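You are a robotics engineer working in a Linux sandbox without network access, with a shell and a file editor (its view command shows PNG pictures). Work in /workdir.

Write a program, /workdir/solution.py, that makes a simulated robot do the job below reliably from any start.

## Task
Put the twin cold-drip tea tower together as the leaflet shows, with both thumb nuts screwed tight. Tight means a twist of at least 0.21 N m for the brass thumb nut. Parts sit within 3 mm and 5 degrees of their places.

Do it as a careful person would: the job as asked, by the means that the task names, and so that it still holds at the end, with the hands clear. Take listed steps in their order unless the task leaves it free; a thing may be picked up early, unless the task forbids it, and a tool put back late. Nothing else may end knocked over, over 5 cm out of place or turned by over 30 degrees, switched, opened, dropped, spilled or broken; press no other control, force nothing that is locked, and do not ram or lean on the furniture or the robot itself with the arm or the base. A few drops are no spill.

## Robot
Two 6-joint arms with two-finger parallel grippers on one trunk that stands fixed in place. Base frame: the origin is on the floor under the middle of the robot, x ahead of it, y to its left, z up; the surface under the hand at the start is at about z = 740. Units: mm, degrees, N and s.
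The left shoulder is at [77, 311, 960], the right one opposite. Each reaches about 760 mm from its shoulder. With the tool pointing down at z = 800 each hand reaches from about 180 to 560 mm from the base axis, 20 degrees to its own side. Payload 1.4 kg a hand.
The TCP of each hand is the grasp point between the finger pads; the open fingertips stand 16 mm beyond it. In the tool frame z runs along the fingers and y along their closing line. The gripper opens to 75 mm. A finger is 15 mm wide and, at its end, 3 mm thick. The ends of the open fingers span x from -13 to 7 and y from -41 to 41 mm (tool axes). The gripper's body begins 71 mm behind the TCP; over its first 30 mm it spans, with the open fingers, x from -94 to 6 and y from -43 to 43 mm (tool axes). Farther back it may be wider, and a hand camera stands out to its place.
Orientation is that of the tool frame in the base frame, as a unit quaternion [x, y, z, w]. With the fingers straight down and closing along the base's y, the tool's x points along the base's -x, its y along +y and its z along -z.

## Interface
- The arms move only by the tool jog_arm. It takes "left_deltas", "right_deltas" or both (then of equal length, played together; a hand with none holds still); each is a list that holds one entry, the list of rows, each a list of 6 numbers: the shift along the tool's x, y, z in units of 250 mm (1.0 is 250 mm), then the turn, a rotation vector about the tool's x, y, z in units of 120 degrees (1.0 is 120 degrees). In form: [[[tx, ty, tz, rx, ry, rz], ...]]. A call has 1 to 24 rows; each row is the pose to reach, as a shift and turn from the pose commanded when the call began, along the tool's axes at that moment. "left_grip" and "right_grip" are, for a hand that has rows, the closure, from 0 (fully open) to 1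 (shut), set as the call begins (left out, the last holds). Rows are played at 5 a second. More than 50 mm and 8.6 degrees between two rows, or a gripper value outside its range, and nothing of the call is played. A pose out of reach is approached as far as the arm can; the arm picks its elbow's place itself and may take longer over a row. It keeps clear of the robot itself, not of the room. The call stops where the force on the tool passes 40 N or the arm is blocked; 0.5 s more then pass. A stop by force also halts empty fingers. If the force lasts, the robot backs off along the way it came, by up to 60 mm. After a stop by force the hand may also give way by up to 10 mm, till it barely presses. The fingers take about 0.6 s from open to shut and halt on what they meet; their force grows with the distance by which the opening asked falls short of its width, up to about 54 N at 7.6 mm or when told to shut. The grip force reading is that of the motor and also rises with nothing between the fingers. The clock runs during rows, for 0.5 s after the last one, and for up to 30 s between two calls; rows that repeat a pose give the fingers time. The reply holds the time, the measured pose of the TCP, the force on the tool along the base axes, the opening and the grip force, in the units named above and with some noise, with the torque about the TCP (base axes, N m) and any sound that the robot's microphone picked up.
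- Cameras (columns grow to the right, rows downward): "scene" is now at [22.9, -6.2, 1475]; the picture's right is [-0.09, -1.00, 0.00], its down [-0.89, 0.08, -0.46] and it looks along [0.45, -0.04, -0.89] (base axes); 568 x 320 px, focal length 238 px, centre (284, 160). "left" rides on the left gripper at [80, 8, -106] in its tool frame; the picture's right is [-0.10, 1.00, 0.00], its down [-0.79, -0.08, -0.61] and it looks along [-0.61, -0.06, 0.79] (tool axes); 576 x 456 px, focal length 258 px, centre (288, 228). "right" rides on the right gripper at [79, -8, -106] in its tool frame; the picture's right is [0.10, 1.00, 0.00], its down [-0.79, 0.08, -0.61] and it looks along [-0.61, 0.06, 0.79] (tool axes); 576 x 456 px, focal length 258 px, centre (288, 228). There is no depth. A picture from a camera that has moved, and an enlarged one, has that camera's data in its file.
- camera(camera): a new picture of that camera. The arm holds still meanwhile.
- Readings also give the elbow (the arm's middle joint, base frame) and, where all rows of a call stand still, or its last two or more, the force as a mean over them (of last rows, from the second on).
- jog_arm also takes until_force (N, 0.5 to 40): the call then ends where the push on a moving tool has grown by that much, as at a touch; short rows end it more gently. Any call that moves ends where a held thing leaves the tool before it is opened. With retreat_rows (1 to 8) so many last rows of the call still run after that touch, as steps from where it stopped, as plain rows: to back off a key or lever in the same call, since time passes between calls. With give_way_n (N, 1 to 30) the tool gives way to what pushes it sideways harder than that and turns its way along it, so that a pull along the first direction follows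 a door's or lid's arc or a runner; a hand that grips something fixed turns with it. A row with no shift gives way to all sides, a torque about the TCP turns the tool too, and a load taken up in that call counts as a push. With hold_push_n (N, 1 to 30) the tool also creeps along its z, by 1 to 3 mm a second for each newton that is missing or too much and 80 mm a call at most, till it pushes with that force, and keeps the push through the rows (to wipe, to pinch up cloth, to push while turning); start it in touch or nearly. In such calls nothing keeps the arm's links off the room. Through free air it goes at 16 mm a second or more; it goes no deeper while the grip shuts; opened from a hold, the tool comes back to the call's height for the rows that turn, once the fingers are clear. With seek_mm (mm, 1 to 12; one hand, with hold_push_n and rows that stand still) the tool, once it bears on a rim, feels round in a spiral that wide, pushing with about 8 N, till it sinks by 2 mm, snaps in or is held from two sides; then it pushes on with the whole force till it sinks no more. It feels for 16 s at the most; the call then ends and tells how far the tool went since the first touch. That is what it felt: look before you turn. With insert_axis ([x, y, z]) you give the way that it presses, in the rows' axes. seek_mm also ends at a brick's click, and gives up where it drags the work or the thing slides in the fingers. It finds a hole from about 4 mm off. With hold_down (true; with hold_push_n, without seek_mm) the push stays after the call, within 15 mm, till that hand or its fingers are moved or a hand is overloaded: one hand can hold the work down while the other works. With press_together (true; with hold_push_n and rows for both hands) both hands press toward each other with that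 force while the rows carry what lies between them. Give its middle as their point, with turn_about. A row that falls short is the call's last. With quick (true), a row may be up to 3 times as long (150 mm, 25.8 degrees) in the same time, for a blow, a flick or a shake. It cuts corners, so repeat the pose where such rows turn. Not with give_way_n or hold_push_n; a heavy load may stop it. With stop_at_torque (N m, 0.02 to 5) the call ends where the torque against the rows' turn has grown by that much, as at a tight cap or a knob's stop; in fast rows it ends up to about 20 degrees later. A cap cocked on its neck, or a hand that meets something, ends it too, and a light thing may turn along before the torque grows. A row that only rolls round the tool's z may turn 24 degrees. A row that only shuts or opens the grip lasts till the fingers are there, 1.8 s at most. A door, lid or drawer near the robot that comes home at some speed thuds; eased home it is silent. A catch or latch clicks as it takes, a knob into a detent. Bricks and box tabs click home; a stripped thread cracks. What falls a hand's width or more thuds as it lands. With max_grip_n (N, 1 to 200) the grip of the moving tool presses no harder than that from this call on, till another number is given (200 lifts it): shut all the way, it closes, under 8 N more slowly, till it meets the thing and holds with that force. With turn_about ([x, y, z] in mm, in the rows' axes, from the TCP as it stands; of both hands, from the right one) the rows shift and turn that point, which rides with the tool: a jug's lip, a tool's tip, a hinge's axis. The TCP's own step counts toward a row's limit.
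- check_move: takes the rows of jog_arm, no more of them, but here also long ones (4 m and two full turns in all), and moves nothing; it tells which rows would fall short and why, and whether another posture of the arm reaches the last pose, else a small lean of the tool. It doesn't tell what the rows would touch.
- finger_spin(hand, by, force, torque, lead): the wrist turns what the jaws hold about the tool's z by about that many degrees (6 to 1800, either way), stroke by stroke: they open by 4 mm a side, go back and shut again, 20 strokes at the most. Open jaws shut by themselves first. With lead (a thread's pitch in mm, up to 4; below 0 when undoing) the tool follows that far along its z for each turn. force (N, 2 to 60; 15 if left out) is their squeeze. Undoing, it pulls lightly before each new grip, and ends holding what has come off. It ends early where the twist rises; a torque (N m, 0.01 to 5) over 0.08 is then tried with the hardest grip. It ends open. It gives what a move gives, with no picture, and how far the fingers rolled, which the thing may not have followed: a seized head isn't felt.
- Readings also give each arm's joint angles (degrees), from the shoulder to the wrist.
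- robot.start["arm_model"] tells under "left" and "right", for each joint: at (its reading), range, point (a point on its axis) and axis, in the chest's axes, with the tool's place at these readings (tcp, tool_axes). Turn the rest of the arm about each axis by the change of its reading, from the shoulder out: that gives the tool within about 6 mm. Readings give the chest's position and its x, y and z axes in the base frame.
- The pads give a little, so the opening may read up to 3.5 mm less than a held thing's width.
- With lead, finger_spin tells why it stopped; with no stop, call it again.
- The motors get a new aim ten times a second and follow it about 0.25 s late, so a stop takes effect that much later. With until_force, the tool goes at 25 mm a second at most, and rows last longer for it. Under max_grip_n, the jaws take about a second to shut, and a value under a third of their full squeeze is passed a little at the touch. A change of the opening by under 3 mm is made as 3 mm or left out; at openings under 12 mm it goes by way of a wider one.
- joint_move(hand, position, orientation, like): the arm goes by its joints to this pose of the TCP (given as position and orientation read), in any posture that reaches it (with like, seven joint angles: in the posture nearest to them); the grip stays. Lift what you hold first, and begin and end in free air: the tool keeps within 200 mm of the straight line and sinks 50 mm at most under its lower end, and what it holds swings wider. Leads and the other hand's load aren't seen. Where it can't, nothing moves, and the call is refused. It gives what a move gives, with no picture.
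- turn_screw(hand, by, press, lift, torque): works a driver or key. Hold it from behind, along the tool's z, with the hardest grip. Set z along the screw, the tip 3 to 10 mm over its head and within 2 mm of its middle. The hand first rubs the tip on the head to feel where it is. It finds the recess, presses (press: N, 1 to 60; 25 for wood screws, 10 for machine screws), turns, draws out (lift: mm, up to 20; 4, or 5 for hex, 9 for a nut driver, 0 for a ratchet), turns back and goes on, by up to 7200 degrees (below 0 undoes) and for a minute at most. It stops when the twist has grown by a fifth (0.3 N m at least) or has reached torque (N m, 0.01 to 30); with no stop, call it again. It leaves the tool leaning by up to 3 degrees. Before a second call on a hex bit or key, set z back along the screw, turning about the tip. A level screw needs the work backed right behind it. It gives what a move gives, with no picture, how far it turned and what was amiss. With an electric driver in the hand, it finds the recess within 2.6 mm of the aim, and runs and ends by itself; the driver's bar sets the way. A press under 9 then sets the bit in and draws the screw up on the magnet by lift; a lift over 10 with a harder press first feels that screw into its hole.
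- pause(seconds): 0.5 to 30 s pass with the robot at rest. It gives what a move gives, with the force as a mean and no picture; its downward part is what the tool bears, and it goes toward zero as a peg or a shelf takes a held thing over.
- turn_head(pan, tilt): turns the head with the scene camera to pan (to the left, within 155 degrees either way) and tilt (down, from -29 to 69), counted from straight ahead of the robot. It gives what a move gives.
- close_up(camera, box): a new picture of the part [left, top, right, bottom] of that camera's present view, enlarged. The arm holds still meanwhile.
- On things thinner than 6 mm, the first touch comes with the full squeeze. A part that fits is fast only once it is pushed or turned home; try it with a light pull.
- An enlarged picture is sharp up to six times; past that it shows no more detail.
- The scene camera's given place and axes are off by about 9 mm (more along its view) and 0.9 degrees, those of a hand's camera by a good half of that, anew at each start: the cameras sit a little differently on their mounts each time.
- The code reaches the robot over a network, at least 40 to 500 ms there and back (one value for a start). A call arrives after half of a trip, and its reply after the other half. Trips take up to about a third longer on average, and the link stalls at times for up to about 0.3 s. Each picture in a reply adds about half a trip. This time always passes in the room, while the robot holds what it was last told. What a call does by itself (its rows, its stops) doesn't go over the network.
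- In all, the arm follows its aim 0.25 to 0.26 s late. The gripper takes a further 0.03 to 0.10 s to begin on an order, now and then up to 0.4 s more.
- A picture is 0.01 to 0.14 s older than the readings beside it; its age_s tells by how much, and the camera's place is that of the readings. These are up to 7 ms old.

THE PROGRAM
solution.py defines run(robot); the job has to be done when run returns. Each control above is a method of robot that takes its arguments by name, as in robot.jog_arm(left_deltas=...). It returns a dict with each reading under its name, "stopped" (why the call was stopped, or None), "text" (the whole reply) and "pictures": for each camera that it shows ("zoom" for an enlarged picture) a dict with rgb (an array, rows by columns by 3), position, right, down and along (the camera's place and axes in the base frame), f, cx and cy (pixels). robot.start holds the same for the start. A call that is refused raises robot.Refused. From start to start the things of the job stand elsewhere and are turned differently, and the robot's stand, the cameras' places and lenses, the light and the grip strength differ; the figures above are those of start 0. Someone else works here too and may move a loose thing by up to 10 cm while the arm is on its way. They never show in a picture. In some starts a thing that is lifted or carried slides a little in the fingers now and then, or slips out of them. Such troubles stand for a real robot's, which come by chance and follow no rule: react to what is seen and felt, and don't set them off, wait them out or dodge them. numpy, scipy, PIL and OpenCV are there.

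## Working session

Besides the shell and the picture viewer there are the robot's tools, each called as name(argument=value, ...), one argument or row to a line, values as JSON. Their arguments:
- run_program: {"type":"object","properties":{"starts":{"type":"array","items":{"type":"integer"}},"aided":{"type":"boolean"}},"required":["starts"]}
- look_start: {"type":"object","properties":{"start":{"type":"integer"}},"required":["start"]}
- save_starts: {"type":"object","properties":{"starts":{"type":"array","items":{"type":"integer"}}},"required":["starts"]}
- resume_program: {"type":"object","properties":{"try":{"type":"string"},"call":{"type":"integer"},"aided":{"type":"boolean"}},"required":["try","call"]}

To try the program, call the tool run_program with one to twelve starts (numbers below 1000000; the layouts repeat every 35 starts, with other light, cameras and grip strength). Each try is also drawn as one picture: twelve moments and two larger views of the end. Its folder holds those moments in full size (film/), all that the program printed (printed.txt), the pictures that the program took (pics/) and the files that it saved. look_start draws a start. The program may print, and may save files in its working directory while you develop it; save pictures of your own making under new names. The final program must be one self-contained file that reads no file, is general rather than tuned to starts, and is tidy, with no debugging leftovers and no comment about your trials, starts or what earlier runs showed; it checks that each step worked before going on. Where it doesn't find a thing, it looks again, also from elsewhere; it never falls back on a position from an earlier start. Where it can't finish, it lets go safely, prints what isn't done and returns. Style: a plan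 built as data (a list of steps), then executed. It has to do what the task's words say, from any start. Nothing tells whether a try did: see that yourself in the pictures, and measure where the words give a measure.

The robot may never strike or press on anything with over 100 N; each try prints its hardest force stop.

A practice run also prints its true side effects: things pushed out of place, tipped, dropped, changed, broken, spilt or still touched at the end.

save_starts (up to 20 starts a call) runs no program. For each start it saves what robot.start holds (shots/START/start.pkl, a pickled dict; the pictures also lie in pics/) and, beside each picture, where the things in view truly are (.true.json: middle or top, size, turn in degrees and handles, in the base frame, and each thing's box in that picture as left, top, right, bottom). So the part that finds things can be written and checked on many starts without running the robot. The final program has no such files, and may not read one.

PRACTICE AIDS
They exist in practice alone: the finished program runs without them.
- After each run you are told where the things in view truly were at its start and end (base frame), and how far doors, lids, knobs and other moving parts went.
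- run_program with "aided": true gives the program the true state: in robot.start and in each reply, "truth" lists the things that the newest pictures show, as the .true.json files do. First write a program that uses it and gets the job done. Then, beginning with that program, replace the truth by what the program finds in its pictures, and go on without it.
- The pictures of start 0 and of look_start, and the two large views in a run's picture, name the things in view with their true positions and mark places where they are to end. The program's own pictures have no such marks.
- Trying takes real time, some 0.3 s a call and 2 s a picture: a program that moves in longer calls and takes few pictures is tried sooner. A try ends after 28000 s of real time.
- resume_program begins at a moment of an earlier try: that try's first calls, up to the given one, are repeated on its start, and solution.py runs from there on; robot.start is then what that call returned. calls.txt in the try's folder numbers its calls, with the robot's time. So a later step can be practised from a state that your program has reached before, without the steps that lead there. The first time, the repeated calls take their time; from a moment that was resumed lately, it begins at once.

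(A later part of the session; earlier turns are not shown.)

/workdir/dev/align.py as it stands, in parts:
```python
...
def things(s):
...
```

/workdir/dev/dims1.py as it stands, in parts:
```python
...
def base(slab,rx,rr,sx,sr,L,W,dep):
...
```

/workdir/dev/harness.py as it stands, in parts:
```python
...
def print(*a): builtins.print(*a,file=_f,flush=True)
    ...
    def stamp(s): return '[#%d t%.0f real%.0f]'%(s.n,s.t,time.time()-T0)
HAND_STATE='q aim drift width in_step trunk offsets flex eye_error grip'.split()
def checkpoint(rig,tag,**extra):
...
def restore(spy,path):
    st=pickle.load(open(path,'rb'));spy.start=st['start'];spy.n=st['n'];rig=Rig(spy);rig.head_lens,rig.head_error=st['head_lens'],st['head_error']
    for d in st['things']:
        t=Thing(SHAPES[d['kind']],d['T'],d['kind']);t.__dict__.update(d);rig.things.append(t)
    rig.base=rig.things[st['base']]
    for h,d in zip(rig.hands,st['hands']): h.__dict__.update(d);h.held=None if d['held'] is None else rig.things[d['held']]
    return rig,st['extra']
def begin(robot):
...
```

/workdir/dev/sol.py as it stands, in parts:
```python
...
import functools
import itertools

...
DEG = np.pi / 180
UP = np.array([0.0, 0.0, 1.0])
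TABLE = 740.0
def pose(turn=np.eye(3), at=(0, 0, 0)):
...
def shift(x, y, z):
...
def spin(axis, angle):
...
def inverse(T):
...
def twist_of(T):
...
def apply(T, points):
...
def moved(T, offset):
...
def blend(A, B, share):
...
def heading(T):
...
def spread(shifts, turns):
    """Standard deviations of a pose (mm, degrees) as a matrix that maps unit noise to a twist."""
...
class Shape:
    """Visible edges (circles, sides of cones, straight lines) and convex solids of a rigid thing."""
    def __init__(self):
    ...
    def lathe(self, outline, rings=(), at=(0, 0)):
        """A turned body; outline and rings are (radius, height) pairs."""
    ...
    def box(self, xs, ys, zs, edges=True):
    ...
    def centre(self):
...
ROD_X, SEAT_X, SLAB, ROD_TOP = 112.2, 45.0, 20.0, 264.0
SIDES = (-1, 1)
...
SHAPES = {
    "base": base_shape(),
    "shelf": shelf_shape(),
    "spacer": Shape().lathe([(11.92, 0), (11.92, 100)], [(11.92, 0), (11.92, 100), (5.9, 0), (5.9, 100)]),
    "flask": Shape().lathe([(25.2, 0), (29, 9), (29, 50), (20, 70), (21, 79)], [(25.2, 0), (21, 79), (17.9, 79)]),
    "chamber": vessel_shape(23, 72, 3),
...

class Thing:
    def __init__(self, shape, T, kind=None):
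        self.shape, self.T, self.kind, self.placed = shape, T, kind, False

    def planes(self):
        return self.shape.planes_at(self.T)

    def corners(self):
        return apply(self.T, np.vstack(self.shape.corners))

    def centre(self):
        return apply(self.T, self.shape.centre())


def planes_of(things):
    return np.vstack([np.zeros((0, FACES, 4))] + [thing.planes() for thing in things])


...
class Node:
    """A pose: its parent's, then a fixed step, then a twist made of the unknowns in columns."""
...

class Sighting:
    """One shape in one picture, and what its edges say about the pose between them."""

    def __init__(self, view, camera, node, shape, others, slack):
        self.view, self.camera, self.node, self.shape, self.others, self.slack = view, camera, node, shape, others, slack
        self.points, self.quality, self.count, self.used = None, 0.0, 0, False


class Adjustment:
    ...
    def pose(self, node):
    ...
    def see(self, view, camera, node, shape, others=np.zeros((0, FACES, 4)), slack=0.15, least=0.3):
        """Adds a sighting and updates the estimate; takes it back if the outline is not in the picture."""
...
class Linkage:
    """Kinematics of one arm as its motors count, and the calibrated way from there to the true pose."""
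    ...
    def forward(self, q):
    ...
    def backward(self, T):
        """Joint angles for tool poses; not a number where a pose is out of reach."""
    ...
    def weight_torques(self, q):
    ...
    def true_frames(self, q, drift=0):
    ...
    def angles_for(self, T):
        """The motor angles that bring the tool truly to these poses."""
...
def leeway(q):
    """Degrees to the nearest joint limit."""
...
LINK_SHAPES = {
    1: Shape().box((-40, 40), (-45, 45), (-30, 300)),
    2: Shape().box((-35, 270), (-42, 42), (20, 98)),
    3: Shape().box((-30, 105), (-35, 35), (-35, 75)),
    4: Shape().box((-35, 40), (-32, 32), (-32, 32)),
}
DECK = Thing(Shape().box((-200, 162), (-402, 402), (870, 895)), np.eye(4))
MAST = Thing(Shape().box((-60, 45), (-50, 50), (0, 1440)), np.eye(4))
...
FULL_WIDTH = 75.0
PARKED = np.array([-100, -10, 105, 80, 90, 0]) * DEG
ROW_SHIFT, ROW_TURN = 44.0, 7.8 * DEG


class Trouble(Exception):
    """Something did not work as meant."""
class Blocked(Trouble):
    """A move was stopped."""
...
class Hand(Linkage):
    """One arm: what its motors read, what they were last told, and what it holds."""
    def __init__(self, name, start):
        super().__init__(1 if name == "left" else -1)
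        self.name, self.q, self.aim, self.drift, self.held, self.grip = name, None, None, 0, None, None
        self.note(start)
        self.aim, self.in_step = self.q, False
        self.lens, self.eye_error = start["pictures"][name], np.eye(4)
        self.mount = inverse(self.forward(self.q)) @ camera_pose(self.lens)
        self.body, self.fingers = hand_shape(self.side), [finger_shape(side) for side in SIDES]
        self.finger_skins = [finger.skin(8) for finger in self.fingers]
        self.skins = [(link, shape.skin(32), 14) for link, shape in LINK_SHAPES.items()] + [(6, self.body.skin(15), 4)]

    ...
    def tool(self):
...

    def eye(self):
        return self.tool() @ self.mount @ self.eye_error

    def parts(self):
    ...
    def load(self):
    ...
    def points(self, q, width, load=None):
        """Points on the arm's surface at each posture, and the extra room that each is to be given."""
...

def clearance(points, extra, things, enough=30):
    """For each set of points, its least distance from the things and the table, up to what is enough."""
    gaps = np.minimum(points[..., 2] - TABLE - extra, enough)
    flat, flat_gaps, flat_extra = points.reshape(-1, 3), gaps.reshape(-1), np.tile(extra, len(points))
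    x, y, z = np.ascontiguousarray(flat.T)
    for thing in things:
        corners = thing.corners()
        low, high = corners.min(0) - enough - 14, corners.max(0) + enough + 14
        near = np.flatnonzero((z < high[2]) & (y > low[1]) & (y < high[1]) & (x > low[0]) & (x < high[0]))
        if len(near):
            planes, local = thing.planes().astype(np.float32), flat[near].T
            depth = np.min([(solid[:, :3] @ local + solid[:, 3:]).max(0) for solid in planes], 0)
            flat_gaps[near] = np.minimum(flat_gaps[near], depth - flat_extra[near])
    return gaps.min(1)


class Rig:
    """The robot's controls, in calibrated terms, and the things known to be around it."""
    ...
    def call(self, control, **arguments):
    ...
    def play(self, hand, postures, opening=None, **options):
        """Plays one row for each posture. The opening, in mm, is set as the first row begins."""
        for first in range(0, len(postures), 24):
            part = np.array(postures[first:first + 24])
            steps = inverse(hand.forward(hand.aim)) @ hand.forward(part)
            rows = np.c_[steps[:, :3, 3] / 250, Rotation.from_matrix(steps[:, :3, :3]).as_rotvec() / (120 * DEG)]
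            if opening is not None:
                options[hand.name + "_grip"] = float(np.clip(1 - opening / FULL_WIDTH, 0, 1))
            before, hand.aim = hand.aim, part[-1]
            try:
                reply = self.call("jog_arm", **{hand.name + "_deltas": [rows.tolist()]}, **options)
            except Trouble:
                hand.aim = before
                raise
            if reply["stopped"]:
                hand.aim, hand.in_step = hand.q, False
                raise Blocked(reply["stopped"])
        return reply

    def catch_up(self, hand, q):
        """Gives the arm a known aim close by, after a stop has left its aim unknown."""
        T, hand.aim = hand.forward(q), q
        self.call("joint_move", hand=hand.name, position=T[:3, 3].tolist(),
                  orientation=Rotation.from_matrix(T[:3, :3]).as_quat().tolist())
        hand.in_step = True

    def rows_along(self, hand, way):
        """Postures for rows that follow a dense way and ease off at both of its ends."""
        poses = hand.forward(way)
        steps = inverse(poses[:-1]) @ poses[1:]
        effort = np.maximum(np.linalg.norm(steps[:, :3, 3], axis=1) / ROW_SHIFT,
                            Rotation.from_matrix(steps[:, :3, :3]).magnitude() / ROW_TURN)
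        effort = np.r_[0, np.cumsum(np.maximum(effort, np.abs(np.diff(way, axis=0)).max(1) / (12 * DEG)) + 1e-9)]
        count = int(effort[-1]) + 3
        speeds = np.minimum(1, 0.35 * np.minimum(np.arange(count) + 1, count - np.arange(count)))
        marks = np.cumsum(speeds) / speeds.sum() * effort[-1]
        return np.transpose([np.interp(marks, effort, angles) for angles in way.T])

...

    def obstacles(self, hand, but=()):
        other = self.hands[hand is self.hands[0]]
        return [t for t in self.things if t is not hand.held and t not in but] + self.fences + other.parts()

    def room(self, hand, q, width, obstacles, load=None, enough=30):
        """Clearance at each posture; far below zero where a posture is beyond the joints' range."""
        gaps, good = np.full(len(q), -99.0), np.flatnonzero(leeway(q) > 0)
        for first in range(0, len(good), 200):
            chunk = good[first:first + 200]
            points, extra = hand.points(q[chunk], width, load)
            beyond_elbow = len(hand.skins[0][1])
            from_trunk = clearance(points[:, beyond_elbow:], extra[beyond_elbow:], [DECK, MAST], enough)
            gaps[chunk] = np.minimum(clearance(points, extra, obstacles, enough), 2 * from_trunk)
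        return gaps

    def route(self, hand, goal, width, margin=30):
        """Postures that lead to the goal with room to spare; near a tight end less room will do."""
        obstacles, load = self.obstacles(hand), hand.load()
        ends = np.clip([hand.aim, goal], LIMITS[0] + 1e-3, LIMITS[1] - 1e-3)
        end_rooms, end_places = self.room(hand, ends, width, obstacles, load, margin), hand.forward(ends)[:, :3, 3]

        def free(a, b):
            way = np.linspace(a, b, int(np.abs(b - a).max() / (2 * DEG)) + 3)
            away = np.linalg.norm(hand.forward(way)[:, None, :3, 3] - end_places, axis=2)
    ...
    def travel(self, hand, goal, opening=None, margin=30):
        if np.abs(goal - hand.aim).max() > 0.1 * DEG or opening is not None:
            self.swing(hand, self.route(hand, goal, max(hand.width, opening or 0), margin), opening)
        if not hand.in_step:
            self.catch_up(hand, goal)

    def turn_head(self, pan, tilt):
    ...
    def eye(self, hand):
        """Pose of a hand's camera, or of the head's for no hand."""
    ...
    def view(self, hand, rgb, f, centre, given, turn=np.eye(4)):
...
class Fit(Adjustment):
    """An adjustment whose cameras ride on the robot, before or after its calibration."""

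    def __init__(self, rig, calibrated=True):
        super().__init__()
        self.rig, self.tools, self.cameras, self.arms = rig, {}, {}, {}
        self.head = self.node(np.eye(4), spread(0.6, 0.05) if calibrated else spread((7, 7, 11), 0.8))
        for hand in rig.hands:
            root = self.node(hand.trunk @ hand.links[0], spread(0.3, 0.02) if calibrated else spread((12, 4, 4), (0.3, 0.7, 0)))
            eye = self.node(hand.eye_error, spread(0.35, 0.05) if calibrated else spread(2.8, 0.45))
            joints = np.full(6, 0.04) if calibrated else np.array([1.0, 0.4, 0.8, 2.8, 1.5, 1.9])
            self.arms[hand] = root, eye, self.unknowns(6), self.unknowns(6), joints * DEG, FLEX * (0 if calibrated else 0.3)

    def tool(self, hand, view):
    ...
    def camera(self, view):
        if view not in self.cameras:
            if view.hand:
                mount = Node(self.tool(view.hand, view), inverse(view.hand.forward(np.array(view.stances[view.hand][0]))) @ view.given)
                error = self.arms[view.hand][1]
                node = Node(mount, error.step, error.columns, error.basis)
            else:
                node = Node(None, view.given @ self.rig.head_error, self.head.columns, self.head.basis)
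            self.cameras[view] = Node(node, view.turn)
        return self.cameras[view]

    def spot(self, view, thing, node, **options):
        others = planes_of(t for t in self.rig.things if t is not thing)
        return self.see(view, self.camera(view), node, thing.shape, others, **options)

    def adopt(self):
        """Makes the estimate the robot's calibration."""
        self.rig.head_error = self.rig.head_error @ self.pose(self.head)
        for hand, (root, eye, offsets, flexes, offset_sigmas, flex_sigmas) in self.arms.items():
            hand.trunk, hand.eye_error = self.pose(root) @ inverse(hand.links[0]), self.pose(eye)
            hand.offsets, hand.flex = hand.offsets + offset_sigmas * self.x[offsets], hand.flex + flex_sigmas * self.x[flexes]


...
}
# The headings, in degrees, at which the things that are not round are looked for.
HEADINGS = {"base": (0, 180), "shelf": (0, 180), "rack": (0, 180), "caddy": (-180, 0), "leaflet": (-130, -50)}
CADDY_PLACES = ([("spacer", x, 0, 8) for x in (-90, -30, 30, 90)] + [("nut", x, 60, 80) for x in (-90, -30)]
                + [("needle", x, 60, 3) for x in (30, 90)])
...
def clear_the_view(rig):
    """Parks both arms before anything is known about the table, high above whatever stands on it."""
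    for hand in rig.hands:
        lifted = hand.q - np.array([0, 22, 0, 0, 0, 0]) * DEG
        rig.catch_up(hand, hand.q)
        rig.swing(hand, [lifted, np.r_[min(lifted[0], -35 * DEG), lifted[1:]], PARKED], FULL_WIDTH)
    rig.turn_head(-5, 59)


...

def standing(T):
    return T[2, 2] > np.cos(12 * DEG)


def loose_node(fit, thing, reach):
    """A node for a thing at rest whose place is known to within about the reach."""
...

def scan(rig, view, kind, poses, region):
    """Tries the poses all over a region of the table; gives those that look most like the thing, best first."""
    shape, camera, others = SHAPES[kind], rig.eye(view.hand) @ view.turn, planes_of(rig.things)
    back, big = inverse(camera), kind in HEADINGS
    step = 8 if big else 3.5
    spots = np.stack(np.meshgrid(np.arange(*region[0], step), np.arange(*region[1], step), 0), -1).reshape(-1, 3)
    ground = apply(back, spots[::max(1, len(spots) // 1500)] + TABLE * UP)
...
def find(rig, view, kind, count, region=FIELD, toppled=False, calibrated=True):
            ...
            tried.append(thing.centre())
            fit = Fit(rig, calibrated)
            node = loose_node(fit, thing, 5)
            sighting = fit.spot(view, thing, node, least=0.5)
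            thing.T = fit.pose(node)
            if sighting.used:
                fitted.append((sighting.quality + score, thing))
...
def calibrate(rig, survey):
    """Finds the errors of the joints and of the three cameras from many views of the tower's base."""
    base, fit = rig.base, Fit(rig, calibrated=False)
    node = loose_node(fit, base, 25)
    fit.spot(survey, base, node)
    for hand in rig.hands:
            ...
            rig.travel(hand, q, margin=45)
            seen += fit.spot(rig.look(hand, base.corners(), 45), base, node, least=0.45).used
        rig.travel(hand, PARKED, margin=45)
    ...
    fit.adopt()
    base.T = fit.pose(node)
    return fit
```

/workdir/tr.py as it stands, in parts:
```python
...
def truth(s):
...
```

```bash
cd /workdir && cat > dev/lag.py <<'E'
import sys,pickle,glob;sys.path[:0]=['/workdir/dev','/workdir']
from sol import *
np.set_printoptions(precision=2,suppress=True,linewidth=170)
def RT(p,o): return pose(Rotation.from_quat(o).as_matrix(),p)
def moves(run):
    log=pickle.load(open(run+'/log.pkl','rb'));cmd={};L={'left':Linkage(1),'right':Linkage(-1)}
    for n,kw,r in log:
        if n=='joint_move': cmd[kw['hand']]=RT(kw['position'],kw['orientation'])
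        if n=='jog_arm':
            for h in L:
                if h+'_deltas' in kw and h in cmd:
                    rows=np.array(kw[h+'_deltas'][0]);P=cmd[h]@pose(Rotation.from_rotvec(rows[:,3:]*120*DEG).as_matrix(),rows[:,:3]*250)
                    Q=L[h].backward(np.vstack([[cmd[h]],P]));cmd[h]=P[-1];yield h,Q,L[h].backward(RT(r[h+'_position'],r[h+'_orientation'])),L[h],r
if __name__=='__main__':
  for run in sys.argv[1:]:
    D={}
    for h,Q,q,l,r in moves(run):
        if len(Q)<25: D.setdefault(h,[]).append(((Q[-1]-Q[-2])/DEG,(Q[-1]-q)/DEG,l.weight_torques(q)))
    for h,d in D.items():
        v,e,t=map(np.array,zip(*d));print(run,h,len(d))
        for j in range(6):
            m=np.abs(v[:,j])>.15;A=np.c_[np.sign(v[m,j]),t[m,j] if 0<j<5 else 0*t[m,j],np.ones(m.sum())];c=np.linalg.lstsq(A,e[m,j],rcond=None)[0];print('  J%d'%(j+1),c,'res %.2f'%np.std(e[m,j]-A@c),'torque %.1f'%t[:,j].mean(),(e[m,j]*np.sign(v[m,j])).round(1))
E
python3 dev/lag.py runs/013_start11 runs/013_start3
```

```text
runs/013_start11 left 11
  J1 [0.02 0.   0.13] res 0.12 torque 0.0 [-0.1  0.2  0.4  0.1  0.2 -0.1 -0.2  0.2  0.1  0. ]
  J2 [ 0.29  0.01 -0.08] res 0.21 torque 5.9 [-0.   0.1  0.6  0.6  0.5  0.2  0.3  0.2  0.5  0. ]
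  J3 [ 0.45 -0.15  0.81] res 0.11 torque 5.5 [0.4 0.6 0.4 0.4 0.6 0.2 0.5 0.5 0.3]
  J4 [ 0.42  0.19 -0.42] res 0.19 torque 0.6 [ 0.3  0.8  0.4  0.2  0.4  1.  -0.2  0.5  0.7 -0.1 -0. ]
  J5 [0.15 0.08 0.07] res 0.15 torque 0.0 [ 0.1  0.4  0.3  0.2 -0.   0.3 -0.2  0.2  0.2  0.3]
  J6 [0.26 0.   0.02] res 0.25 torque 0.0 [ 0.3  0.7  0.2  0.2  0.3 -0.2  0.2 -0.   0.5  0.5  0.2]
runs/013_start11 right 10
  J1 [0.25 0.   0.15] res 0.27 torque 0.0 [-0.  -0.   0.9  0.3  0.1 -0.1  0.3  0.2]
  J2 [ 0.02 -0.09  0.41] res 0.31 torque 4.7 [ 0.2  0.4 -0.8  0.1 -0.4 -0.3  0.3 -0.1 -0.3]
  J3 [ 0.21 -0.61  3.42] res 0.31 torque 5.5 [ 0.5  0.7 -0.1  0.4 -0.  -0.8  0.  -0.1  0.5  0.5]
  J4 [ 0.64  0.87 -0.71] res 0.39 torque 0.7 [ 0.9  0.7  0.5 -0.5 -0.1  0.3  1.   0.6]
  J5 [ 0.   -0.65  0.06] res 0.27 torque -0.0 [ 0.2 -0.6  0.3  0.2  0.2  0.4  0.4]
  J6 [0.24 0.   0.06] res 0.20 torque 0.0 [ 0.5 -0.  -0.1  0.5  0.1  0.6  0.3  0.2  0.2]
runs/013_start3 left 11
  J1 [ 30.58   0.   -28.08] res 64.49 torque 0.0 [  0.2   0.   -0.    0.5  -0.2   0.1  -0.2  -0.6  15.  234.9]
  J2 [18.52 -4.76 13.51] res 14.55 torque 1.5 [ 0.1 -0.   0.6  0.3 -0.3  0.5 -0.2 20.7 18.3 71.4]
  J3 [ 11.06 -30.05 153.33] res 12.96 torque 5.4 [ 0.3  0.6 -0.   0.1  0.3  0.3  0.3 20.8 66.5]
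  J4 [ 2.78  1.75 -1.77] res 3.40 torque 0.5 [ 0.3  0.4  0.7  0.7  0.3  0.1 -0.   0.1  9.   9.5]
  J5 [8.71 1.99 2.64] res 11.48 torque 0.0 [ 0.3  0.   0.  -0.1  0.1 -0.3 16.  27.9 28. ]
  J6 [ 25.46   0.   -39.6 ] res 45.19 torque 0.0 [   0.1    0.4    0.7    0.1    0.2    0.6    0.8   46.1  148.6 -101.5]
runs/013_start3 right 11
  J1 [ 27.39   0.   -52.84] res 51.80 torque 0.0 [  0.2   0.2   0.2  58.7 107.6 -58.1 -44.1  30.2  86.4 198.3]
  J2 [ 13.85  -3.6  -13.93] res 15.27 torque 2.6 [  0.3   0.1   0.1  23.1 -27.5  -1.8  22.2  56.5 -44.2   0.5]
  J3 [  -3.05   23.22 -105.74] res 10.77 torque 4.7 [  0.3  -0.2   0.4   9.2 -29.8   0.9  29.3 -22.4   4.3]
  J4 [ 1.62  2.85 -6.83] res 6.69 torque -0.2 [  0.5  -0.1   0.2  12.5  -6.4  -2.2 -11.9  20.2 -11.7]
  J5 [12.93 47.85 -9.81] res 19.50 torque -0.2 [  0.1   0.5   0.3  39.4  76.1 -29.7 -14.5   9.8  51.6 -13.4]
  J6 [21.01  0.   27.99] res 35.55 torque -0.0 [  0.2   0.1   0.4   0.1  60.5  -0.   -2.6  84.  100.3 -68.   28.1]
```

```bash
cd /workdir && cat > /tmp/l2.py <<'E'
import sys;sys.path[:0]=['/workdir/dev']
from lag import *
st=pickle.load(open('/workdir/shots/3/start.pkl','rb'))
H={n:Hand(n,st) for n in('left','right')}
ROOT={h:Thing(Shape().lathe([(48,890),(48,1005)],at=(60,300*H[h].side)),np.eye(4)) for h in H}
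UA=Thing(Shape().box((-35,35),(-45,45),(-30,300)),np.eye(4))
for run in('runs/013_start3','runs/014_start11','runs/013_start11'):
  bad=set()
  for h,Q,q,l,r in moves(run):
    if h in bad: continue
    k=[x for x in r if 'reach' in x];hand=H[h];QQ=np.vstack([Q,[q]]);P,ex=hand.points(QQ,75);n=len(hand.skins[0][1])+len(hand.skins[1][1]);P=P[:,n:];ex=ex[n:]*0
    F=inverse(hand.true_frames(QQ)[:,1]);loc=(P@F[:,:3,:3].transpose(0,2,1)+F[:,None,:3,3])+[0,0,2000]
    c=np.array([clearance(P,ex,[DECK],99),clearance(P,ex,[MAST],99),clearance(P,ex,[ROOT[h]],99),clearance(loc,ex,[Thing(UA.shape,shift(0,0,2000))],99)])
    if k or c.min()<40: print(run[-8:],h,'path min',c[:,:-1].min(1).round(),'reached',c[:,-1].round(),(q/DEG).round(),(Q[-1]/DEG).round(),[r[x] for x in k])
    if k: bad.add(h)
E
python3 /tmp/l2.py; python3 - <<'E'
import pickle
log=pickle.load(open('/workdir/runs/014_start11/log.pkl','rb'))
for i in(17,19): print([l for l in log[i][2]['text'].split('\n') if 'reach' in l])
E
```

```text
3_start3 left path min [36. 99. 62. 46.] reached [37. 99. 62. 47.] [  9. -37. 149.  43.  46. -96.] [  9. -37. 149.  42.  45. -96.] []
3_start3 left path min [36. 99. 62. 46.] reached [99. 99. 99. 99.] [ 16.  17. 102.  71.  46. -95.] [ 16.  18. 101.  72.  46. -96.] []
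3_start3 left path min [99. 37. 99. 99.] reached [99. 40. 99. 99.] [ 69. -15.  94.  81. 106. -59.] [ 70. -16.  94.  81. 106. -58.] []
3_start3 left path min [78. 37. 31.  5.] reached [78. 88. 31.  5.] [ 35. -55. 133.  70.  69.   8.] [ 35. -55. 133.  70.  69.   8.] []
3_start3 left path min [78. 50. 31.  5.] reached [99. 50. 99. 99.] [54.  0. 86. 69. 79. 79.] [54.  0. 86. 69. 79. 79.] []
3_start3 left path min [72. 31. 17. 19.] reached [74. 47. 17. 21.] [ 97. -71. 143.  63. 112. 102.] [ 96. -70. 143.  63. 111. 103.] []
3_start3 left path min [ 38.  33. -11. -23.] reached [42. 47. -4. -7.] [113. -48. 141.  72. 129.  55.] [128. -27. 138.  81. 145.   9.] ["row 12 (row 12: the arm would meet the robot's body; short by 5.0 mm and 7.0 degrees)"]
3_start3 right path min [67. 70. 85.  9.] reached [99. 70. 85. 99.] [  64.  -44.  114.   76.  106. -100.] [  64.  -44.  114.   76.  105. -101.] []
3_start3 right path min [34. 30.  7. -2.] reached [35. 31. 15.  3.] [135. -29. 148.  76. 147. -99.] [135. -29. 148.  75. 147. -99.] []
3_start3 right path min [26. 25. 16. -0.] reached [27. 24. 17.  1.] [ 138.  -27.  150.   75.  151. -101.] [ 138.  -27.  150.   74.  151. -101.] []
3_start3 right path min [25. 25. -1. -6.] reached [49. 47. 11. -9.] [120. -34. 149.  71. 139. -82.] [ 63. -56. 143.  58. 100. -20.] ["row 7 (row 7: the arm would meet the robot's body; short by 3.0 mm and 2.0 degrees)"]
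_start11 left path min [39. 40. 99. 93.] reached [72. 42. 99. 96.] [ 72.  -8. 128.  31. 142. -39.] [ 72.  -9. 128.  31. 142. -39.] []
_start11 right path min [40. 91. 22. 34.] reached [42. 92. 23. 34.] [ 50. -25. 166. -24. 120. -86.] [ 51. -25. 166. -24. 120. -86.] []
_start11 right path min [40. 46. 22. 34.] reached [92. 47. 99. 99.] [ 69. -12. 124.  43. 141. -55.] [ 70. -12. 123.  43. 141. -55.] []
_start11 right path min [62. 46. 36. 14.] reached [62. 99. 35. 13.] [ 21. -40. 148.  27.  77.   4.] [ 21. -40. 148.  26.  77.   4.] []
_start11 right path min [62. 99. 36. 14.] reached [99. 99. 99. 99.] [ 59.  34.  56.  82. 132. -81.] [ 59.  34.  57.  82. 132. -82.] []
["left hand out of reach, approached as far as the arm can: row 11 (row 11: the arm would meet the robot's body; short by 6.0 mm and 7.0 degrees)"]
["left hand out of reach, approached as far as the arm can: row 14 (row 14: the arm would meet the robot's body; short by 2.0 mm and 5.0 degrees)"]
```

```bash
cd /workdir
python3 - <<'E'
p='/workdir/src/40_arm.py';s=open(p).read()
a=s.index('DECK = ')
s=s[:a]+'''DECK = Thing(Shape().box((-200, 166), (-402, 402), (850, 892)), np.eye(4))
POSTS = Thing(Shape().box((-40, 40), (-40, 40), (890, 1440)).box((10, 110), (250, 350), (890, 1000))
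              .box((10, 110), (-350, -250), (890, 1000)), np.eye(4))
'''
open(p,'w').write(s)

p='/workdir/src/20_shapes.py';s=open(p).read()
s=s.replace('''        self.shape, self.T, self.kind, self.placed = shape, T, kind, False
''','''        self.shape, self.T, self.kind, self.seat = shape, T, kind, None
''')
s=s.replace('''def planes_of(things):''','''def standing(T):
    return T[2, 2] > np.cos(12 * DEG)


def planes_of(things):''')
open(p,'w').write(s)

p='/workdir/src/30_fitting.py';s=open(p).read()
s=s.replace('''class Sighting:''','''def under(parent, node):
    """The same chain of steps and unknowns, hung from another node."""
    return parent if node is None else Node(under(parent, node.parent), node.step, node.columns, node.basis)


class Sighting:''')
open(p,'w').write(s)

p='/workdir/src/50_rig.py';s=open(p).read()
s=s.replace('''def clearance(points, extra, things, enough=30):
    """For each set of points, its least distance from the things and the table, up to what is enough."""
    gaps = np.minimum(points[..., 2] - TABLE - extra, enough)
''','''def clearance(points, extra, things, enough, floor=-np.inf):
    """For each set of points, its least distance from the things and the floor, up to what is enough."""
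    gaps = np.minimum(points[..., 2] - floor - extra, enough)
''')
a=s.index('    def room(');b=s.index('    def route(')
s=s[:a]+'''    def room(self, hand, q, width, obstacles, load=None, enough=30, floor=TABLE):
        """Clearance at each posture; far below zero beyond the joints' range. Gaps to the arm's own body count double."""
        gaps, good = np.full(len(q), -99.0), np.flatnonzero(leeway(q) > 0)
        upper_arm, wrist = Thing(LINK_SHAPES[1], np.eye(4)), len(hand.skins[0][1]) + len(hand.skins[1][1])
        for first in range(0, len(good), 200):
            chunk = good[first:first + 200]
            points, extra = hand.points(q[chunk], width, load)
            from_shoulder = apply(inverse(hand.true_frames(q[chunk])[:, 1]).astype(np.float32), points[:, wrist:])
            gaps[chunk] = np.min([clearance(points, extra, obstacles, enough, floor),
                                  2 * clearance(points[:, wrist:], extra[wrist:], [DECK, POSTS], enough / 2),
                                  2 * clearance(from_shoulder, extra[wrist:], [upper_arm], enough / 2)], 0)
        return gaps

'''+s[b:]
s=s.replace('''            if reply["stopped"]:
                hand.aim, hand.in_step = hand.q, False
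                raise Blocked(reply["stopped"])
''','''            if reply["stopped"] or "out of reach" in reply["text"] or np.abs(hand.aim - hand.q).max() > 12 * DEG:
                hand.aim, hand.in_step = hand.q, False
                raise Blocked(reply["stopped"] or f"the {hand.name} arm fell short")
''')
s=s.replace('''        """Plays one row for each posture. The opening, in mm, is set as the first row begins."""
''','''        """Plays one row for each posture. The opening, in mm, is set as the first row begins."""
        if not hand.in_step:
            self.catch_up(hand)
''')
a=s.index('    def catch_up(');b=s.index('    def rows_along(')
s=s[:a]+'''    def catch_up(self, hand):
        """Makes the arm's present pose its aim, which is unknown at the start and after a stop."""
        T = hand.forward(hand.q)
        hand.aim, hand.bias = hand.q, np.zeros(6)
        self.call("joint_move", hand=hand.name, position=T[:3, 3].tolist(),
                  orientation=Rotation.from_matrix(T[:3, :3]).as_quat().tolist(), like=np.insert(hand.q / DEG, 2, 0).tolist())
        hand.in_step = True

'''+s[b:]
s=s.replace('''        if not hand.in_step:
            self.catch_up(hand, goal)
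''','''            hand.bias = np.zeros(6)

    def glide(self, hand, T, pace=10, **options):
        """Moves the tool straight to a pose by about the pace, in mm, for each row."""
        start = hand.wanted()
        twist = twist_of(inverse(start) @ T)
        count = int(max(np.linalg.norm(twist[:3]) / pace, np.linalg.norm(twist[3:]) / (0.3 * pace * DEG))) + 1
        way = hand.angles_for(np.array([blend(start, T, share) for share in np.r_[1:count + 1, count] / count]))
        if leeway(way).min() < -1:
            raise Trouble(f"a straight move is out of the {hand.name} arm's reach")
        return self.play(hand, way + hand.bias, **options)

    def settle(self, hand, T, back, tolerance, points=((0, 0, 0),), tries=6):
        """Comes up to a pose from behind, again and again, till friction lets the tool's points stop close enough."""
        goal = hand.angles_for(T)
        away = hand.angles_for(moved(T, 14 * back)) - goal
        if not hand.bias.any():
            hand.bias = -LAG * np.sign(away)
        away = np.sign(away) * np.maximum(np.abs(away), 1.2 * DEG)
        for attempt in range(tries):
            self.play(hand, goal + hand.bias + np.outer([0.7, 1, 1, 0.75, 0.5, 0.3, 0.13, 0, 0], away))
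            misses = apply(hand.tool(), points) - apply(T, points)
            miss = np.linalg.norm(misses - 0.7 * np.outer(misses @ back, back), axis=1).max()
            if miss < tolerance * (1 + 0.15 * attempt):
                break
            hand.bias = hand.bias + (0.55 if attempt else 0.8) * np.clip(goal - hand.q, -DEG, DEG)
        return miss

    def set_opening(self, hand, opening, **options):
        self.play(hand, [hand.aim], opening, **options)
''')
s=s.replace("        self.aim, self.in_step = self.q, False\n","        self.aim, self.bias, self.in_step = self.q, np.zeros(6), False\n")
s=s.replace('''    def eye(self):
        return self.tool() @ self.mount''','''    def wanted(self):
        """The pose that the arm was last meant to take; its aim lies beyond that by the bias."""
        return self.true_frames(self.aim - self.bias)[6]

    def eye(self):
        return self.tool() @ self.mount''')
s=s.replace("ROW_SHIFT, ROW_TURN = 44.0, 7.8 * DEG\n","ROW_SHIFT, ROW_TURN = 44.0, 7.8 * DEG\nLAG = np.array([0.2, 0.3, 0.4, 0.45, 0.15, 0.25]) * DEG\n")
s=s.replace("self.rig, self.tools, self.cameras, self.arms = rig, {}, {}, {}","self.rig, self.reach, self.tools, self.cameras, self.arms, self.anchors = rig, reach, {}, {}, {}, {}")
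s=s.replace("def __init__(self, rig, calibrated=True):","def __init__(self, rig, reach=2.0, calibrated=True):")
s=s.replace('''                error = self.arms[view.hand][1]
                node = Node(mount, error.step, error.columns, error.basis)
''','''                node = under(mount, self.arms[view.hand][1])
''')
a=s.index('    def spot(');b=s.index('    def adopt(')
s=s[:a]+'''    def anchor(self, thing):
        """The node of a thing, with the freedom that its situation leaves it. A held thing's is in the tool frame."""
        if thing not in self.anchors:
            reach, holder, parent, T = self.reach, self.rig.holder(thing), None, thing.T
            about = pose(spin(2, heading(T))[:3, :3], thing.centre())
            if holder:
                about, T, doubts = np.eye(4), holder.grip, spread((reach, 0.7, reach), (0.25 * reach, 1.2 * reach, 0.25 * reach))
            elif thing.seat is not None and thing is not self.rig.base:
                parent, T = self.anchor(self.rig.base), inverse(self.rig.base.T) @ T
                about, doubts = T, spread(reach / 3, reach / (10 if thing.kind == "shelf" else 3))
            elif thing.kind == "shelf":
                doubts = spread((reach, reach, min(reach, 5)), (min(reach, 5), min(reach / 2, 3), reach / 2))
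            elif thing.kind in BULKY:
                doubts = spread((reach, reach, 0), (0, 0, reach / 2))
            elif standing(T):
                doubts = spread((reach, reach, min(reach, 3) if thing.kind in ("tank", "chamber") else 0.5), (0.7, 0.7, 0))
            else:
                doubts = spread((reach, reach, min(reach, 2.5)), 1.5 * reach)
            self.anchors[thing] = Node(self.node(about, doubts, parent), inverse(about) @ T)
        return self.anchors[thing]

    def place(self, thing, view):
        holder = self.rig.holder(thing)
        return under(self.tool(holder, view), self.anchor(thing)) if holder else self.anchor(thing)

    def spot(self, view, thing, **options):
        others = planes_of(t for t in self.rig.things if t is not thing)
        return self.see(view, self.camera(view), self.place(thing, view), thing.shape, others, **options)

    def commit(self):
        """Makes the estimate what is known of the things."""
        if self.rig.base in self.anchors:
            change = self.pose(self.anchors[self.rig.base]) @ inverse(self.rig.base.T)
            for thing in self.rig.tower():
                thing.T = change @ thing.T
        for thing, node in self.anchors.items():
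            holder, thing.T = self.rig.holder(thing), self.pose(node)
            if holder:
                holder.grip, thing.T = thing.T, holder.tool() @ thing.T

'''+s[b:]
s=s.replace('''    def obstacles(self, hand, but=()):
        other = self.hands[hand is self.hands[0]]
        return [t for t in self.things if t is not hand.held and t not in but] + self.fences + other.parts()
''','''    def other(self, hand):
        return self.hands[hand is self.hands[0]]

    def holder(self, thing):
        return next((hand for hand in self.hands if hand.held is thing), None)

    def tower(self):
        return [thing for thing in self.things if thing.seat is not None]

    def obstacles(self, hand):
        return [thing for thing in self.things if thing is not hand.held] + self.fences + self.other(hand).parts()
''')
open(p,'w').write(s)

p='/workdir/src/20_shapes.py';s=open(p).read()
s=s.replace('''class Thing:
''','''# The things that are not round, and the headings in degrees at which they are looked for.
BULKY = {"base": (0, 180), "shelf": (0, 180), "rack": (0, 180), "caddy": (-180, 0), "leaflet": (-130, -50)}


class Thing:
    """Something at a pose. Once it belongs to the tower, its seat is its proper pose on the base."""

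''').replace('}\n\n\n# The things that','}\n# The things that')
open(p,'w').write(s)

p='/workdir/src/60_survey.py';s=open(p).read()
a=s.index('# The headings, in');b=s.index('CADDY_PLACES');s=s[:a]+s[b:]
s=s.replace('HEADINGS','BULKY').replace("        rig.catch_up(hand, hand.q)\n","")
a=s.index('def standing(');b=s.index('def scan(');s=s[:a]+s[b:]
s=s.replace('''            fit = Fit(rig, calibrated)
            node = loose_node(fit, thing, 5)
            sighting = fit.spot(view, thing, node, least=0.5)
            thing.T = fit.pose(node)
''','''            fit = Fit(rig, 5, calibrated)
            sighting = fit.spot(view, thing, least=0.5)
            fit.commit()
''')
open(p,'w').write(s)

p='/workdir/src/65_calibration.py';s=open(p).read()
s=s.replace('''Fit(rig, calibrated=False)
    node = loose_node(fit, base, 25)
    fit.spot(survey, base, node)''','''Fit(rig, 25, calibrated=False)
    fit.spot(survey, base)''').replace("base, node, least","base, least").replace("    base.T = fit.pose(node)\n","    fit.commit()\n")
open(p,'w').write(s)
p='/workdir/dev/harness.py';s=open(p).read()
s=s.replace("HAND_STATE='q aim","HAND_STATE='q bias aim").replace("rig.base=rig.things[st['base']]","rig.base=rig.things[st['base']];rig.base.seat=np.eye(4)")
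open(p,'w').write(s)
E
cat > src/70_grasps.py <<'E'


# ---------------------------------------------------------------------------- choosing grasps

class Manner(NamedTuple):
    """How a kind of part is handled."""
    holds: tuple      # (height of the grasp point on the part, width there), best first
    lift: float       # how far it is raised straight up from where it rests
    play: float       # how far off its lower end may be as it enters


MANNERS = {
    "spacer": Manner(((86, 24), (74, 24)), 50, 1.2),
    "flask": Manner(((72, 42), (42, 58)), 40, 0.9),
    "shelf": Manner(((12, 56), (16, 56), (19, 56)), 40, 0.7),
    "chamber": Manner(((60, 46), (48, 46)), 45, 1.5),
    "filter": Manner(((63, 13),), 40, 0.8),
    "nut": Manner(((15, 30),), 40, 0.6),
    "tank": Manner(((76, 56), (58, 56)), 45, 1.5),
    "lid": Manner(((19, 57), (22, 57)), 40, 0.9),
    "needle": Manner(((89, 18),), 95, 1.0),
}
HOVER, STANDOFF = 5.0, 70.0


class Grasp(NamedTuple):
    hand: Hand
    width: float
    opening: float
    pick: np.ndarray      # the tool's pose on the part, in the part's frame
    back: np.ndarray      # the direction from which the hand comes
    place: np.ndarray     # the tool's pose in the frame of the part's seat


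def holds_on(kind, height, pitch):
    """Tool poses on a part with the fingers closing across its axis, leaning by the pitch."""
    if kind == "shelf":
        sides = [spin(2, a) @ shift(x, 0, 0) for a in (0, np.pi) for x in (-40, -20, 0, 20, 40, 60)]
    else:
        sides = spin(2, np.arange(0, 360, 15) * DEG)
    return np.array(sides) @ shift(0, 0, height) @ spin(1, np.pi - pitch)


def ways_out(tools):
    """Directions in which a hand may come to or leave tool poses: along its fingers, or from above."""
    return np.array([-tools[:, :3, 2], 0 * tools[:, :3, 2] + UP])


def ease(rig, hand, tools, legs, obstacles, part):
    """How comfortably the hand works at each tool pose; not above zero where it cannot.

    A leg is a list of offsets from the pose, the opening on it, and whether the fingers hold the part."""
    score = np.full(len(tools), 12.0)
    stances = [(hand.angles_for(moved(tools, offset)), width, holding) for offsets, width, holding in legs for offset in offsets]
    for q, _, _ in stances:
        score = np.minimum(score, leeway(q) - 2)
    for q, width, holding in stances:
        alive = np.flatnonzero(score > 0)
        around = obstacles if holding else obstacles + [part]
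        room = rig.room(hand, q[alive], width, around, enough=14, floor=TABLE - 7)
        score[alive] = np.minimum(score[alive], room - 2)
    return score


def ease_of_visit(rig, hand, tools, rises, width, opening, obstacles, part):
    """Ease of carrying the part up from the tool poses and of the free hand's way there, and that way."""
    score = ease(rig, hand, tools, [([rise * UP for rise in rises], width, True), ([0 * UP], opening, True)], obstacles, part)
    alive, ways = np.flatnonzero(score > 0), ways_out(tools)
    scores = np.zeros((len(ways), len(tools)))
    for k, way in enumerate(ways[:, alive]):
        legs = [([share * STANDOFF * way for share in (0.3, 0.6)], opening, True), ([STANDOFF * way], opening, False)]
        scores[k, alive] = ease(rig, hand, tools[alive], legs, obstacles, part) - 0.5 * k
    return np.minimum(score, scores.max(0)), ways[scores.argmax(0), np.arange(len(tools))]


def level_frame(part):
    """The part's pose, turned about its axis, if it is round, so that its y is level."""
    if part.kind in BULKY or standing(part.T):
        return part.T
    return part.T @ spin(2, np.arctan2(part.T[2, 1], part.T[2, 0]))


def grasps(rig, part, target, depth):
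    """The ways to take a part where it is and to lower it by the depth onto the target, best first."""
    manner, found = MANNERS[part.kind], []
    part.T, seated = level_frame(part), Thing(part.shape, target)
    around = [thing for thing in rig.things if thing is not part]
    rises = np.linspace(0, depth + HOVER + 15, int(depth / 30) + 2)
    for hand, (rank, (height, width)), pitch in itertools.product(rig.hands, enumerate(manner.holds), range(-80, 100, 10)):
        holds, opening = holds_on(part.kind, height, pitch * DEG), min(FULL_WIDTH, width + 20)
        level = np.abs((part.T @ holds)[:, 2, 1]) < 0.26
        picks, backs = ease_of_visit(rig, hand, part.T @ holds, (0, manner.lift / 2, manner.lift), width, opening, around, part)
        if not (picks * level > 0).any():
            continue
        places, _ = ease_of_visit(rig, hand, target @ holds, rises, width, min(opening, width + 12), around, seated)
        pairs = 2 * np.minimum.outer(picks * level, places) + 0.3 * np.add.outer(picks, places)
        starts, ends = hand.angles_for(part.T @ holds), hand.angles_for(target @ holds)
        pairs -= np.nan_to_num(np.abs(starts[:, None] - ends).max(2) + 1.5 * np.abs(ends[:, 4] - np.pi / 2)) + 2 * rank + 3 * (pitch < 0)
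        if part.kind == "shelf":
            offsets = (inverse(holds))[:, :3, 3]
            pairs -= 0.06 * np.abs(holds[:, 0, 3]) + 1e3 * (np.linalg.norm(offsets[:, None] - offsets, axis=2) > 1)
        pairs[np.minimum.outer(picks * level, places) <= 0] = -1e3
        i, j = np.unravel_index(pairs.argmax(), pairs.shape)
        if pairs[i, j] > -100:
            found.append((pairs[i, j], Grasp(hand, width, opening, holds[i], backs[i], holds[j])))
    return sorted(found, key=lambda entry: -entry[0])
E
cat > src/90_plan.py <<'E'


# ---------------------------------------------------------------------------- the plan

class Step(NamedTuple):
    kind: str
    x: float          # where the part sits along the base
    z: float          # the height of its lower end over the table when it is seated
    entry: float      # the height at which its lower end first meets the tower
    host: str         # the kind of part that it enters


def pair(kind, x, z, entry, host):
    return [Step(kind, side * x, z, entry, host) for side in SIDES]


PLAN = [
    *pair("spacer", ROD_X, 20, ROD_TOP, "base"),
    *pair("flask", SEAT_X, 17, 20, "base"),
    Step("shelf", 0, 120, ROD_TOP, "base"),
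    *pair("chamber", SEAT_X, 110, 132, "shelf"),
    *pair("filter", SEAT_X, 135, 181, "chamber"),
    *pair("spacer", ROD_X, 132, ROD_TOP, "base"),
    Step("shelf", 0, 232, ROD_TOP, "base"),
    *pair("nut", ROD_X, 244, ROD_TOP, "base"),
    *pair("tank", SEAT_X, 222, 244, "shelf"),
    *pair("lid", SEAT_X, 307.5, 314, "tank"),
    *pair("needle", SEAT_X, 249.5, 326.5, "lid"),
]
E
sed -i 's/^import itertools$/import itertools\nfrom typing import NamedTuple/' src/10_geometry.py
python3 build.py; cat > dev/t_plan.py <<'E'
import sys,pickle,time;sys.path[:0]=['/workdir/dev','/workdir']
from sol import *
from tr import truth
np.set_printoptions(precision=1,suppress=True,linewidth=170)
def world(s):
    st=pickle.load(open(f'/workdir/shots/{s}/start.pkl','rb'))
    class R: start=st
    rig=Rig(R);out=[]
    for t in truth(s):
        k=t['name'].split()[-1]
        if k=='needle': continue
        if t['tilt']==0 or k=='shelf': out.append(Thing(SHAPES[k],shift(*t['centre'][:2],t['centre'][2]-t['size'][2]/2)@spin(2,t['yaw']*DEG),k))
    sp=[t for t in out if t.kind=='spacer'];C=pose(sp[0].T[:3,:3],np.mean([t.T[:3,3] for t in sp],0)-8*UP)
    out+=[Thing(SHAPES['caddy'],C,'caddy')]+[Thing(SHAPES[k],C@shift(*p),k) for k,*p in CADDY_PLACES if k!='spacer']
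    rig.things=out;rig.base=[t for t in out if t.kind=='base'][0];rig.base.seat=np.eye(4)
    for h in rig.hands: h.q=h.aim=PARKED
    return rig
def pitch(T): return np.degrees(np.arctan2(-T[2,0],-T[2,2]))
if __name__=='__main__':
  for s in map(int,sys.argv[1:]):
    rig=world(s);o=[];t0=time.time()
    for st in PLAN:
        c=[t for t in rig.things if t.kind==st.kind and t.seat is None];seat=shift(st.x,0,st.z);T=rig.base.T@seat
        if not c: p=Thing(SHAPES[st.kind],shift(380,-380 if st.kind!='shelf' else 300,740 if st.kind!='shelf' else 752)@spin(2,np.pi/2),st.kind);keep=rig.things;rig.things=rig.tower();g=grasps(rig,p,T,st.entry-st.z);rig.things=keep+[p]
        else: p=c[0];g=grasps(rig,p,T,st.entry-st.z)
        o.append(st.kind[:2]+(':%s%d/%.0f'%(g[0][1].hand.name[0],round(pitch(g[0][1].place)),g[0][0]) if g else ':XXXX'));p.T=T;p.seat=seat
    print(s,rig.base.T[:2,3],round(heading(rig.base.T)/DEG),' '.join(o),'%.0fs'%(time.time()-t0),flush=True)
E
export OPENBLAS_NUM_THREADS=1; python3 dev/t_plan.py 11 0 3
```

```text
11 [472. -17.] 93 sp:l70/14 sp:l70/15 fl:r70/29 fl:r50/30 sh:XXXX ch:r60/29 ch:r40/30 fi:r70/9 fi:l70/9 sp:l70/12 sp:l40/13 sh:l50/16 nu:l80/10 nu:l80/10 ta:l80/5 ta:r60/29 li:r50/1 li:r50/1 ne:l80/2 ne:l80/2 31s
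0 [440.  -2.] -40 sp:l70/14 sp:r70/13 fl:l0/29 fl:r60/30 sh:l40/14 ch:r70/26 ch:r60/30 fi:r70/8 fi:l70/9 sp:l30/13 sp:l60/10 sh:l30/30 nu:l80/10 nu:l80/9 ta:r50/30 ta:r40/30 li:l50/-1 li:r50/1 ne:l80/2 ne:l80/1 34s
3 [247. -32.] -78 sp:l70/12 sp:l60/11 fl:r0/30 fl:r-20/11 sh:XXXX ch:r50/30 ch:r10/30 fi:XXXX fi:r60/4 sp:l30/13 sp:l40/13 sh:l30/30 nu:l80/9 nu:l80/10 ta:r30/31 ta:r50/30 li:XXXX li:r50/1 ne:l80/2 ne:r80/1 36s
```

```bash
cd /workdir && cat > /tmp/p1.py <<'E'
import sys;sys.path[:0]=['/workdir/dev']
from t_plan import *
rig=world(int(sys.argv[1]));B=rig.base.T;rig.things=[rig.base]
for h in rig.hands:
  for a in(0,np.pi):
    print(h.name,a)
    for p in range(-60,70,10):
        H=spin(2,a)@pose(at=[(x,0,12) for x in(-40,0,20,40,60,80)])@spin(1,np.pi-p*DEG)
        top=h.angles_for(B@shift(0,0,284)@H);top2=h.angles_for(B@shift(0,0,269)@H);bot=h.angles_for(B@shift(0,0,120)@H)
        r=np.min([rig.room(h,h.angles_for(B@shift(0,0,z)@H),56,[rig.base]) for z in(120,150,180,210)],0)
        if leeway(top2).max()>0: print('  ',p,'top',leeway(top).round(),leeway(top2).round(),'bot',leeway(bot).round(),'room',r.round(),(top[3]/DEG).round())
E
python3 /tmp/p1.py 11
```

```text
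left 0
   -60 top [-19. -13. -10.  -6.  -2.   3.] [-19. -13. -10.  -6.  -2.   3.] bot [-19. -13. -10.  -6.  -2.   3.] room [-99. -99. -99. -99. -99.   9.] [ 15.  25.  90.  35.  34. 124.]
   -50 top [-13.  -8.  -5.  -1.   2.   6.] [-13.  -8.  -5.  -1.   2.   6.] bot [-13.  -8.  -5.  -1.   2.   6.] room [-99. -99. -99. -99.  -7.  -5.] [ 17.  27.  80.  50.  44. 119.]
   -40 top [-10.  -5.  -2.   0.   4.   7.] [-10.  -5.  -2.   0.   4.   7.] bot [-10.  -5.  -2.   0.   4.   7.] room [-99. -99. -99.  -7.  -8.  -6.] [ 19.  29.  70.  63.  53. 118.]
   -30 top [-9. -4. -2.  1.  3.  6.] [-9. -4. -2.  1.  3.  6.] bot [-9. -4. -2.  1.  3.  6.] room [-99. -99. -99.  -9.  -5.  -4.] [ 21.  34.  57.  75.  63. 117.]
   -20 top [-99. -99.  -3.  -1.   1.   2.] [-99.  -5.  -3.  -0.   2.   5.] bot [-9. -5. -3. -0.  2.  5.] room [-99. -99. -99. -99. -11.  -7.] [ 24.  41.  40.  89.  72. 118.]
left 3.141592653589793
   40 top [ 10. -99. -99. -99. -99. -99.] [ 16.   7. -99. -99. -99. -99.] bot [50. 50. 46. 41. 35. 28.] room [ -8. -14.  -5.  -6.   8. -99.] [nan nan nan nan nan nan]
   50 top [ 27.  26.  21.  14.   2. -99.] [31. 31. 27. 21. 13. -1.] bot [41. 43. 44. 45. 46. 45.] room [-12. -10. -16. -14.  -2.  17.] [ 32.  44.  38.  62.  51. -42.]
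   60 top [31. 34. 36. 37. 33. 27.] [31. 34. 36. 37. 37. 32.] bot [31. 34. 36. 37. 39. 40.] room [-10. -15. -16. -10. -10.   0.] [ 30.  34.  61.  40.  43. -38.]
right 0
   40 top [ -1. -99. -99. -99. -99. -99.] [  6.   5.  -4. -99. -99. -99.] bot [42. 44. 44. 45. 41. 37.] room [ -9. -10.  -5.  -6.   8.   2.] [nan nan nan nan nan nan]
   50 top [12. 16. 17. 14.  8. -5.] [17. 21. 22. 21. 17. 10.] bot [36. 38. 39. 40. 41. 42.] room [ -8.  -5. -12. -11.  -2.  16.] [ 28.  44.  38.  71.  46. -54.]
   60 top [23. 28. 29. 31. 32. 29.] [26. 28. 29. 31. 32. 33.] bot [26. 28. 29. 31. 32. 33.] room [-10.  -8.  -7. -11. -15.  -2.] [ 26.  35.  58.  52.  37. -50.]
right 3.141592653589793
   -60 top [-4.  4.  9. 14. 19. 20.] [-4.  4.  9. 14. 19. 23.] bot [-4.  4.  9. 14. 19. 24.] room [-99.  -8.  -7.  -7.  -4.   9.] [ 10.  32.  77.  57.  30. 104.]
   -50 top [ 0.  7. 11. 15. 18. 15.] [ 0.  7. 11. 15. 19. 18.] bot [ 0.  7. 11. 15. 19. 23.] room [ -9. -10.  -6.  -3.  -4.  -5.] [ 12.  33.  69.  66.  40. 103.]
   -40 top [ 2.  8. 11. 13. 11.  9.] [ 2.  8. 11. 14. 15. 13.] bot [ 2.  8. 11. 14. 18. 21.] room [-11. -10. -13.  -7.  -8.  -3.] [ 14.  35.  61.  75.  51. 104.]
   -30 top [2. 5. 5. 5. 4. 2.] [ 2.  7. 10.  9.  8.  6.] bot [ 2.  7. 10. 13. 16. 19.] room [ -9.  -6.  -5. -14.  -5.  -4.] [ 16.  38.  50.  83.  61. 105.]
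```

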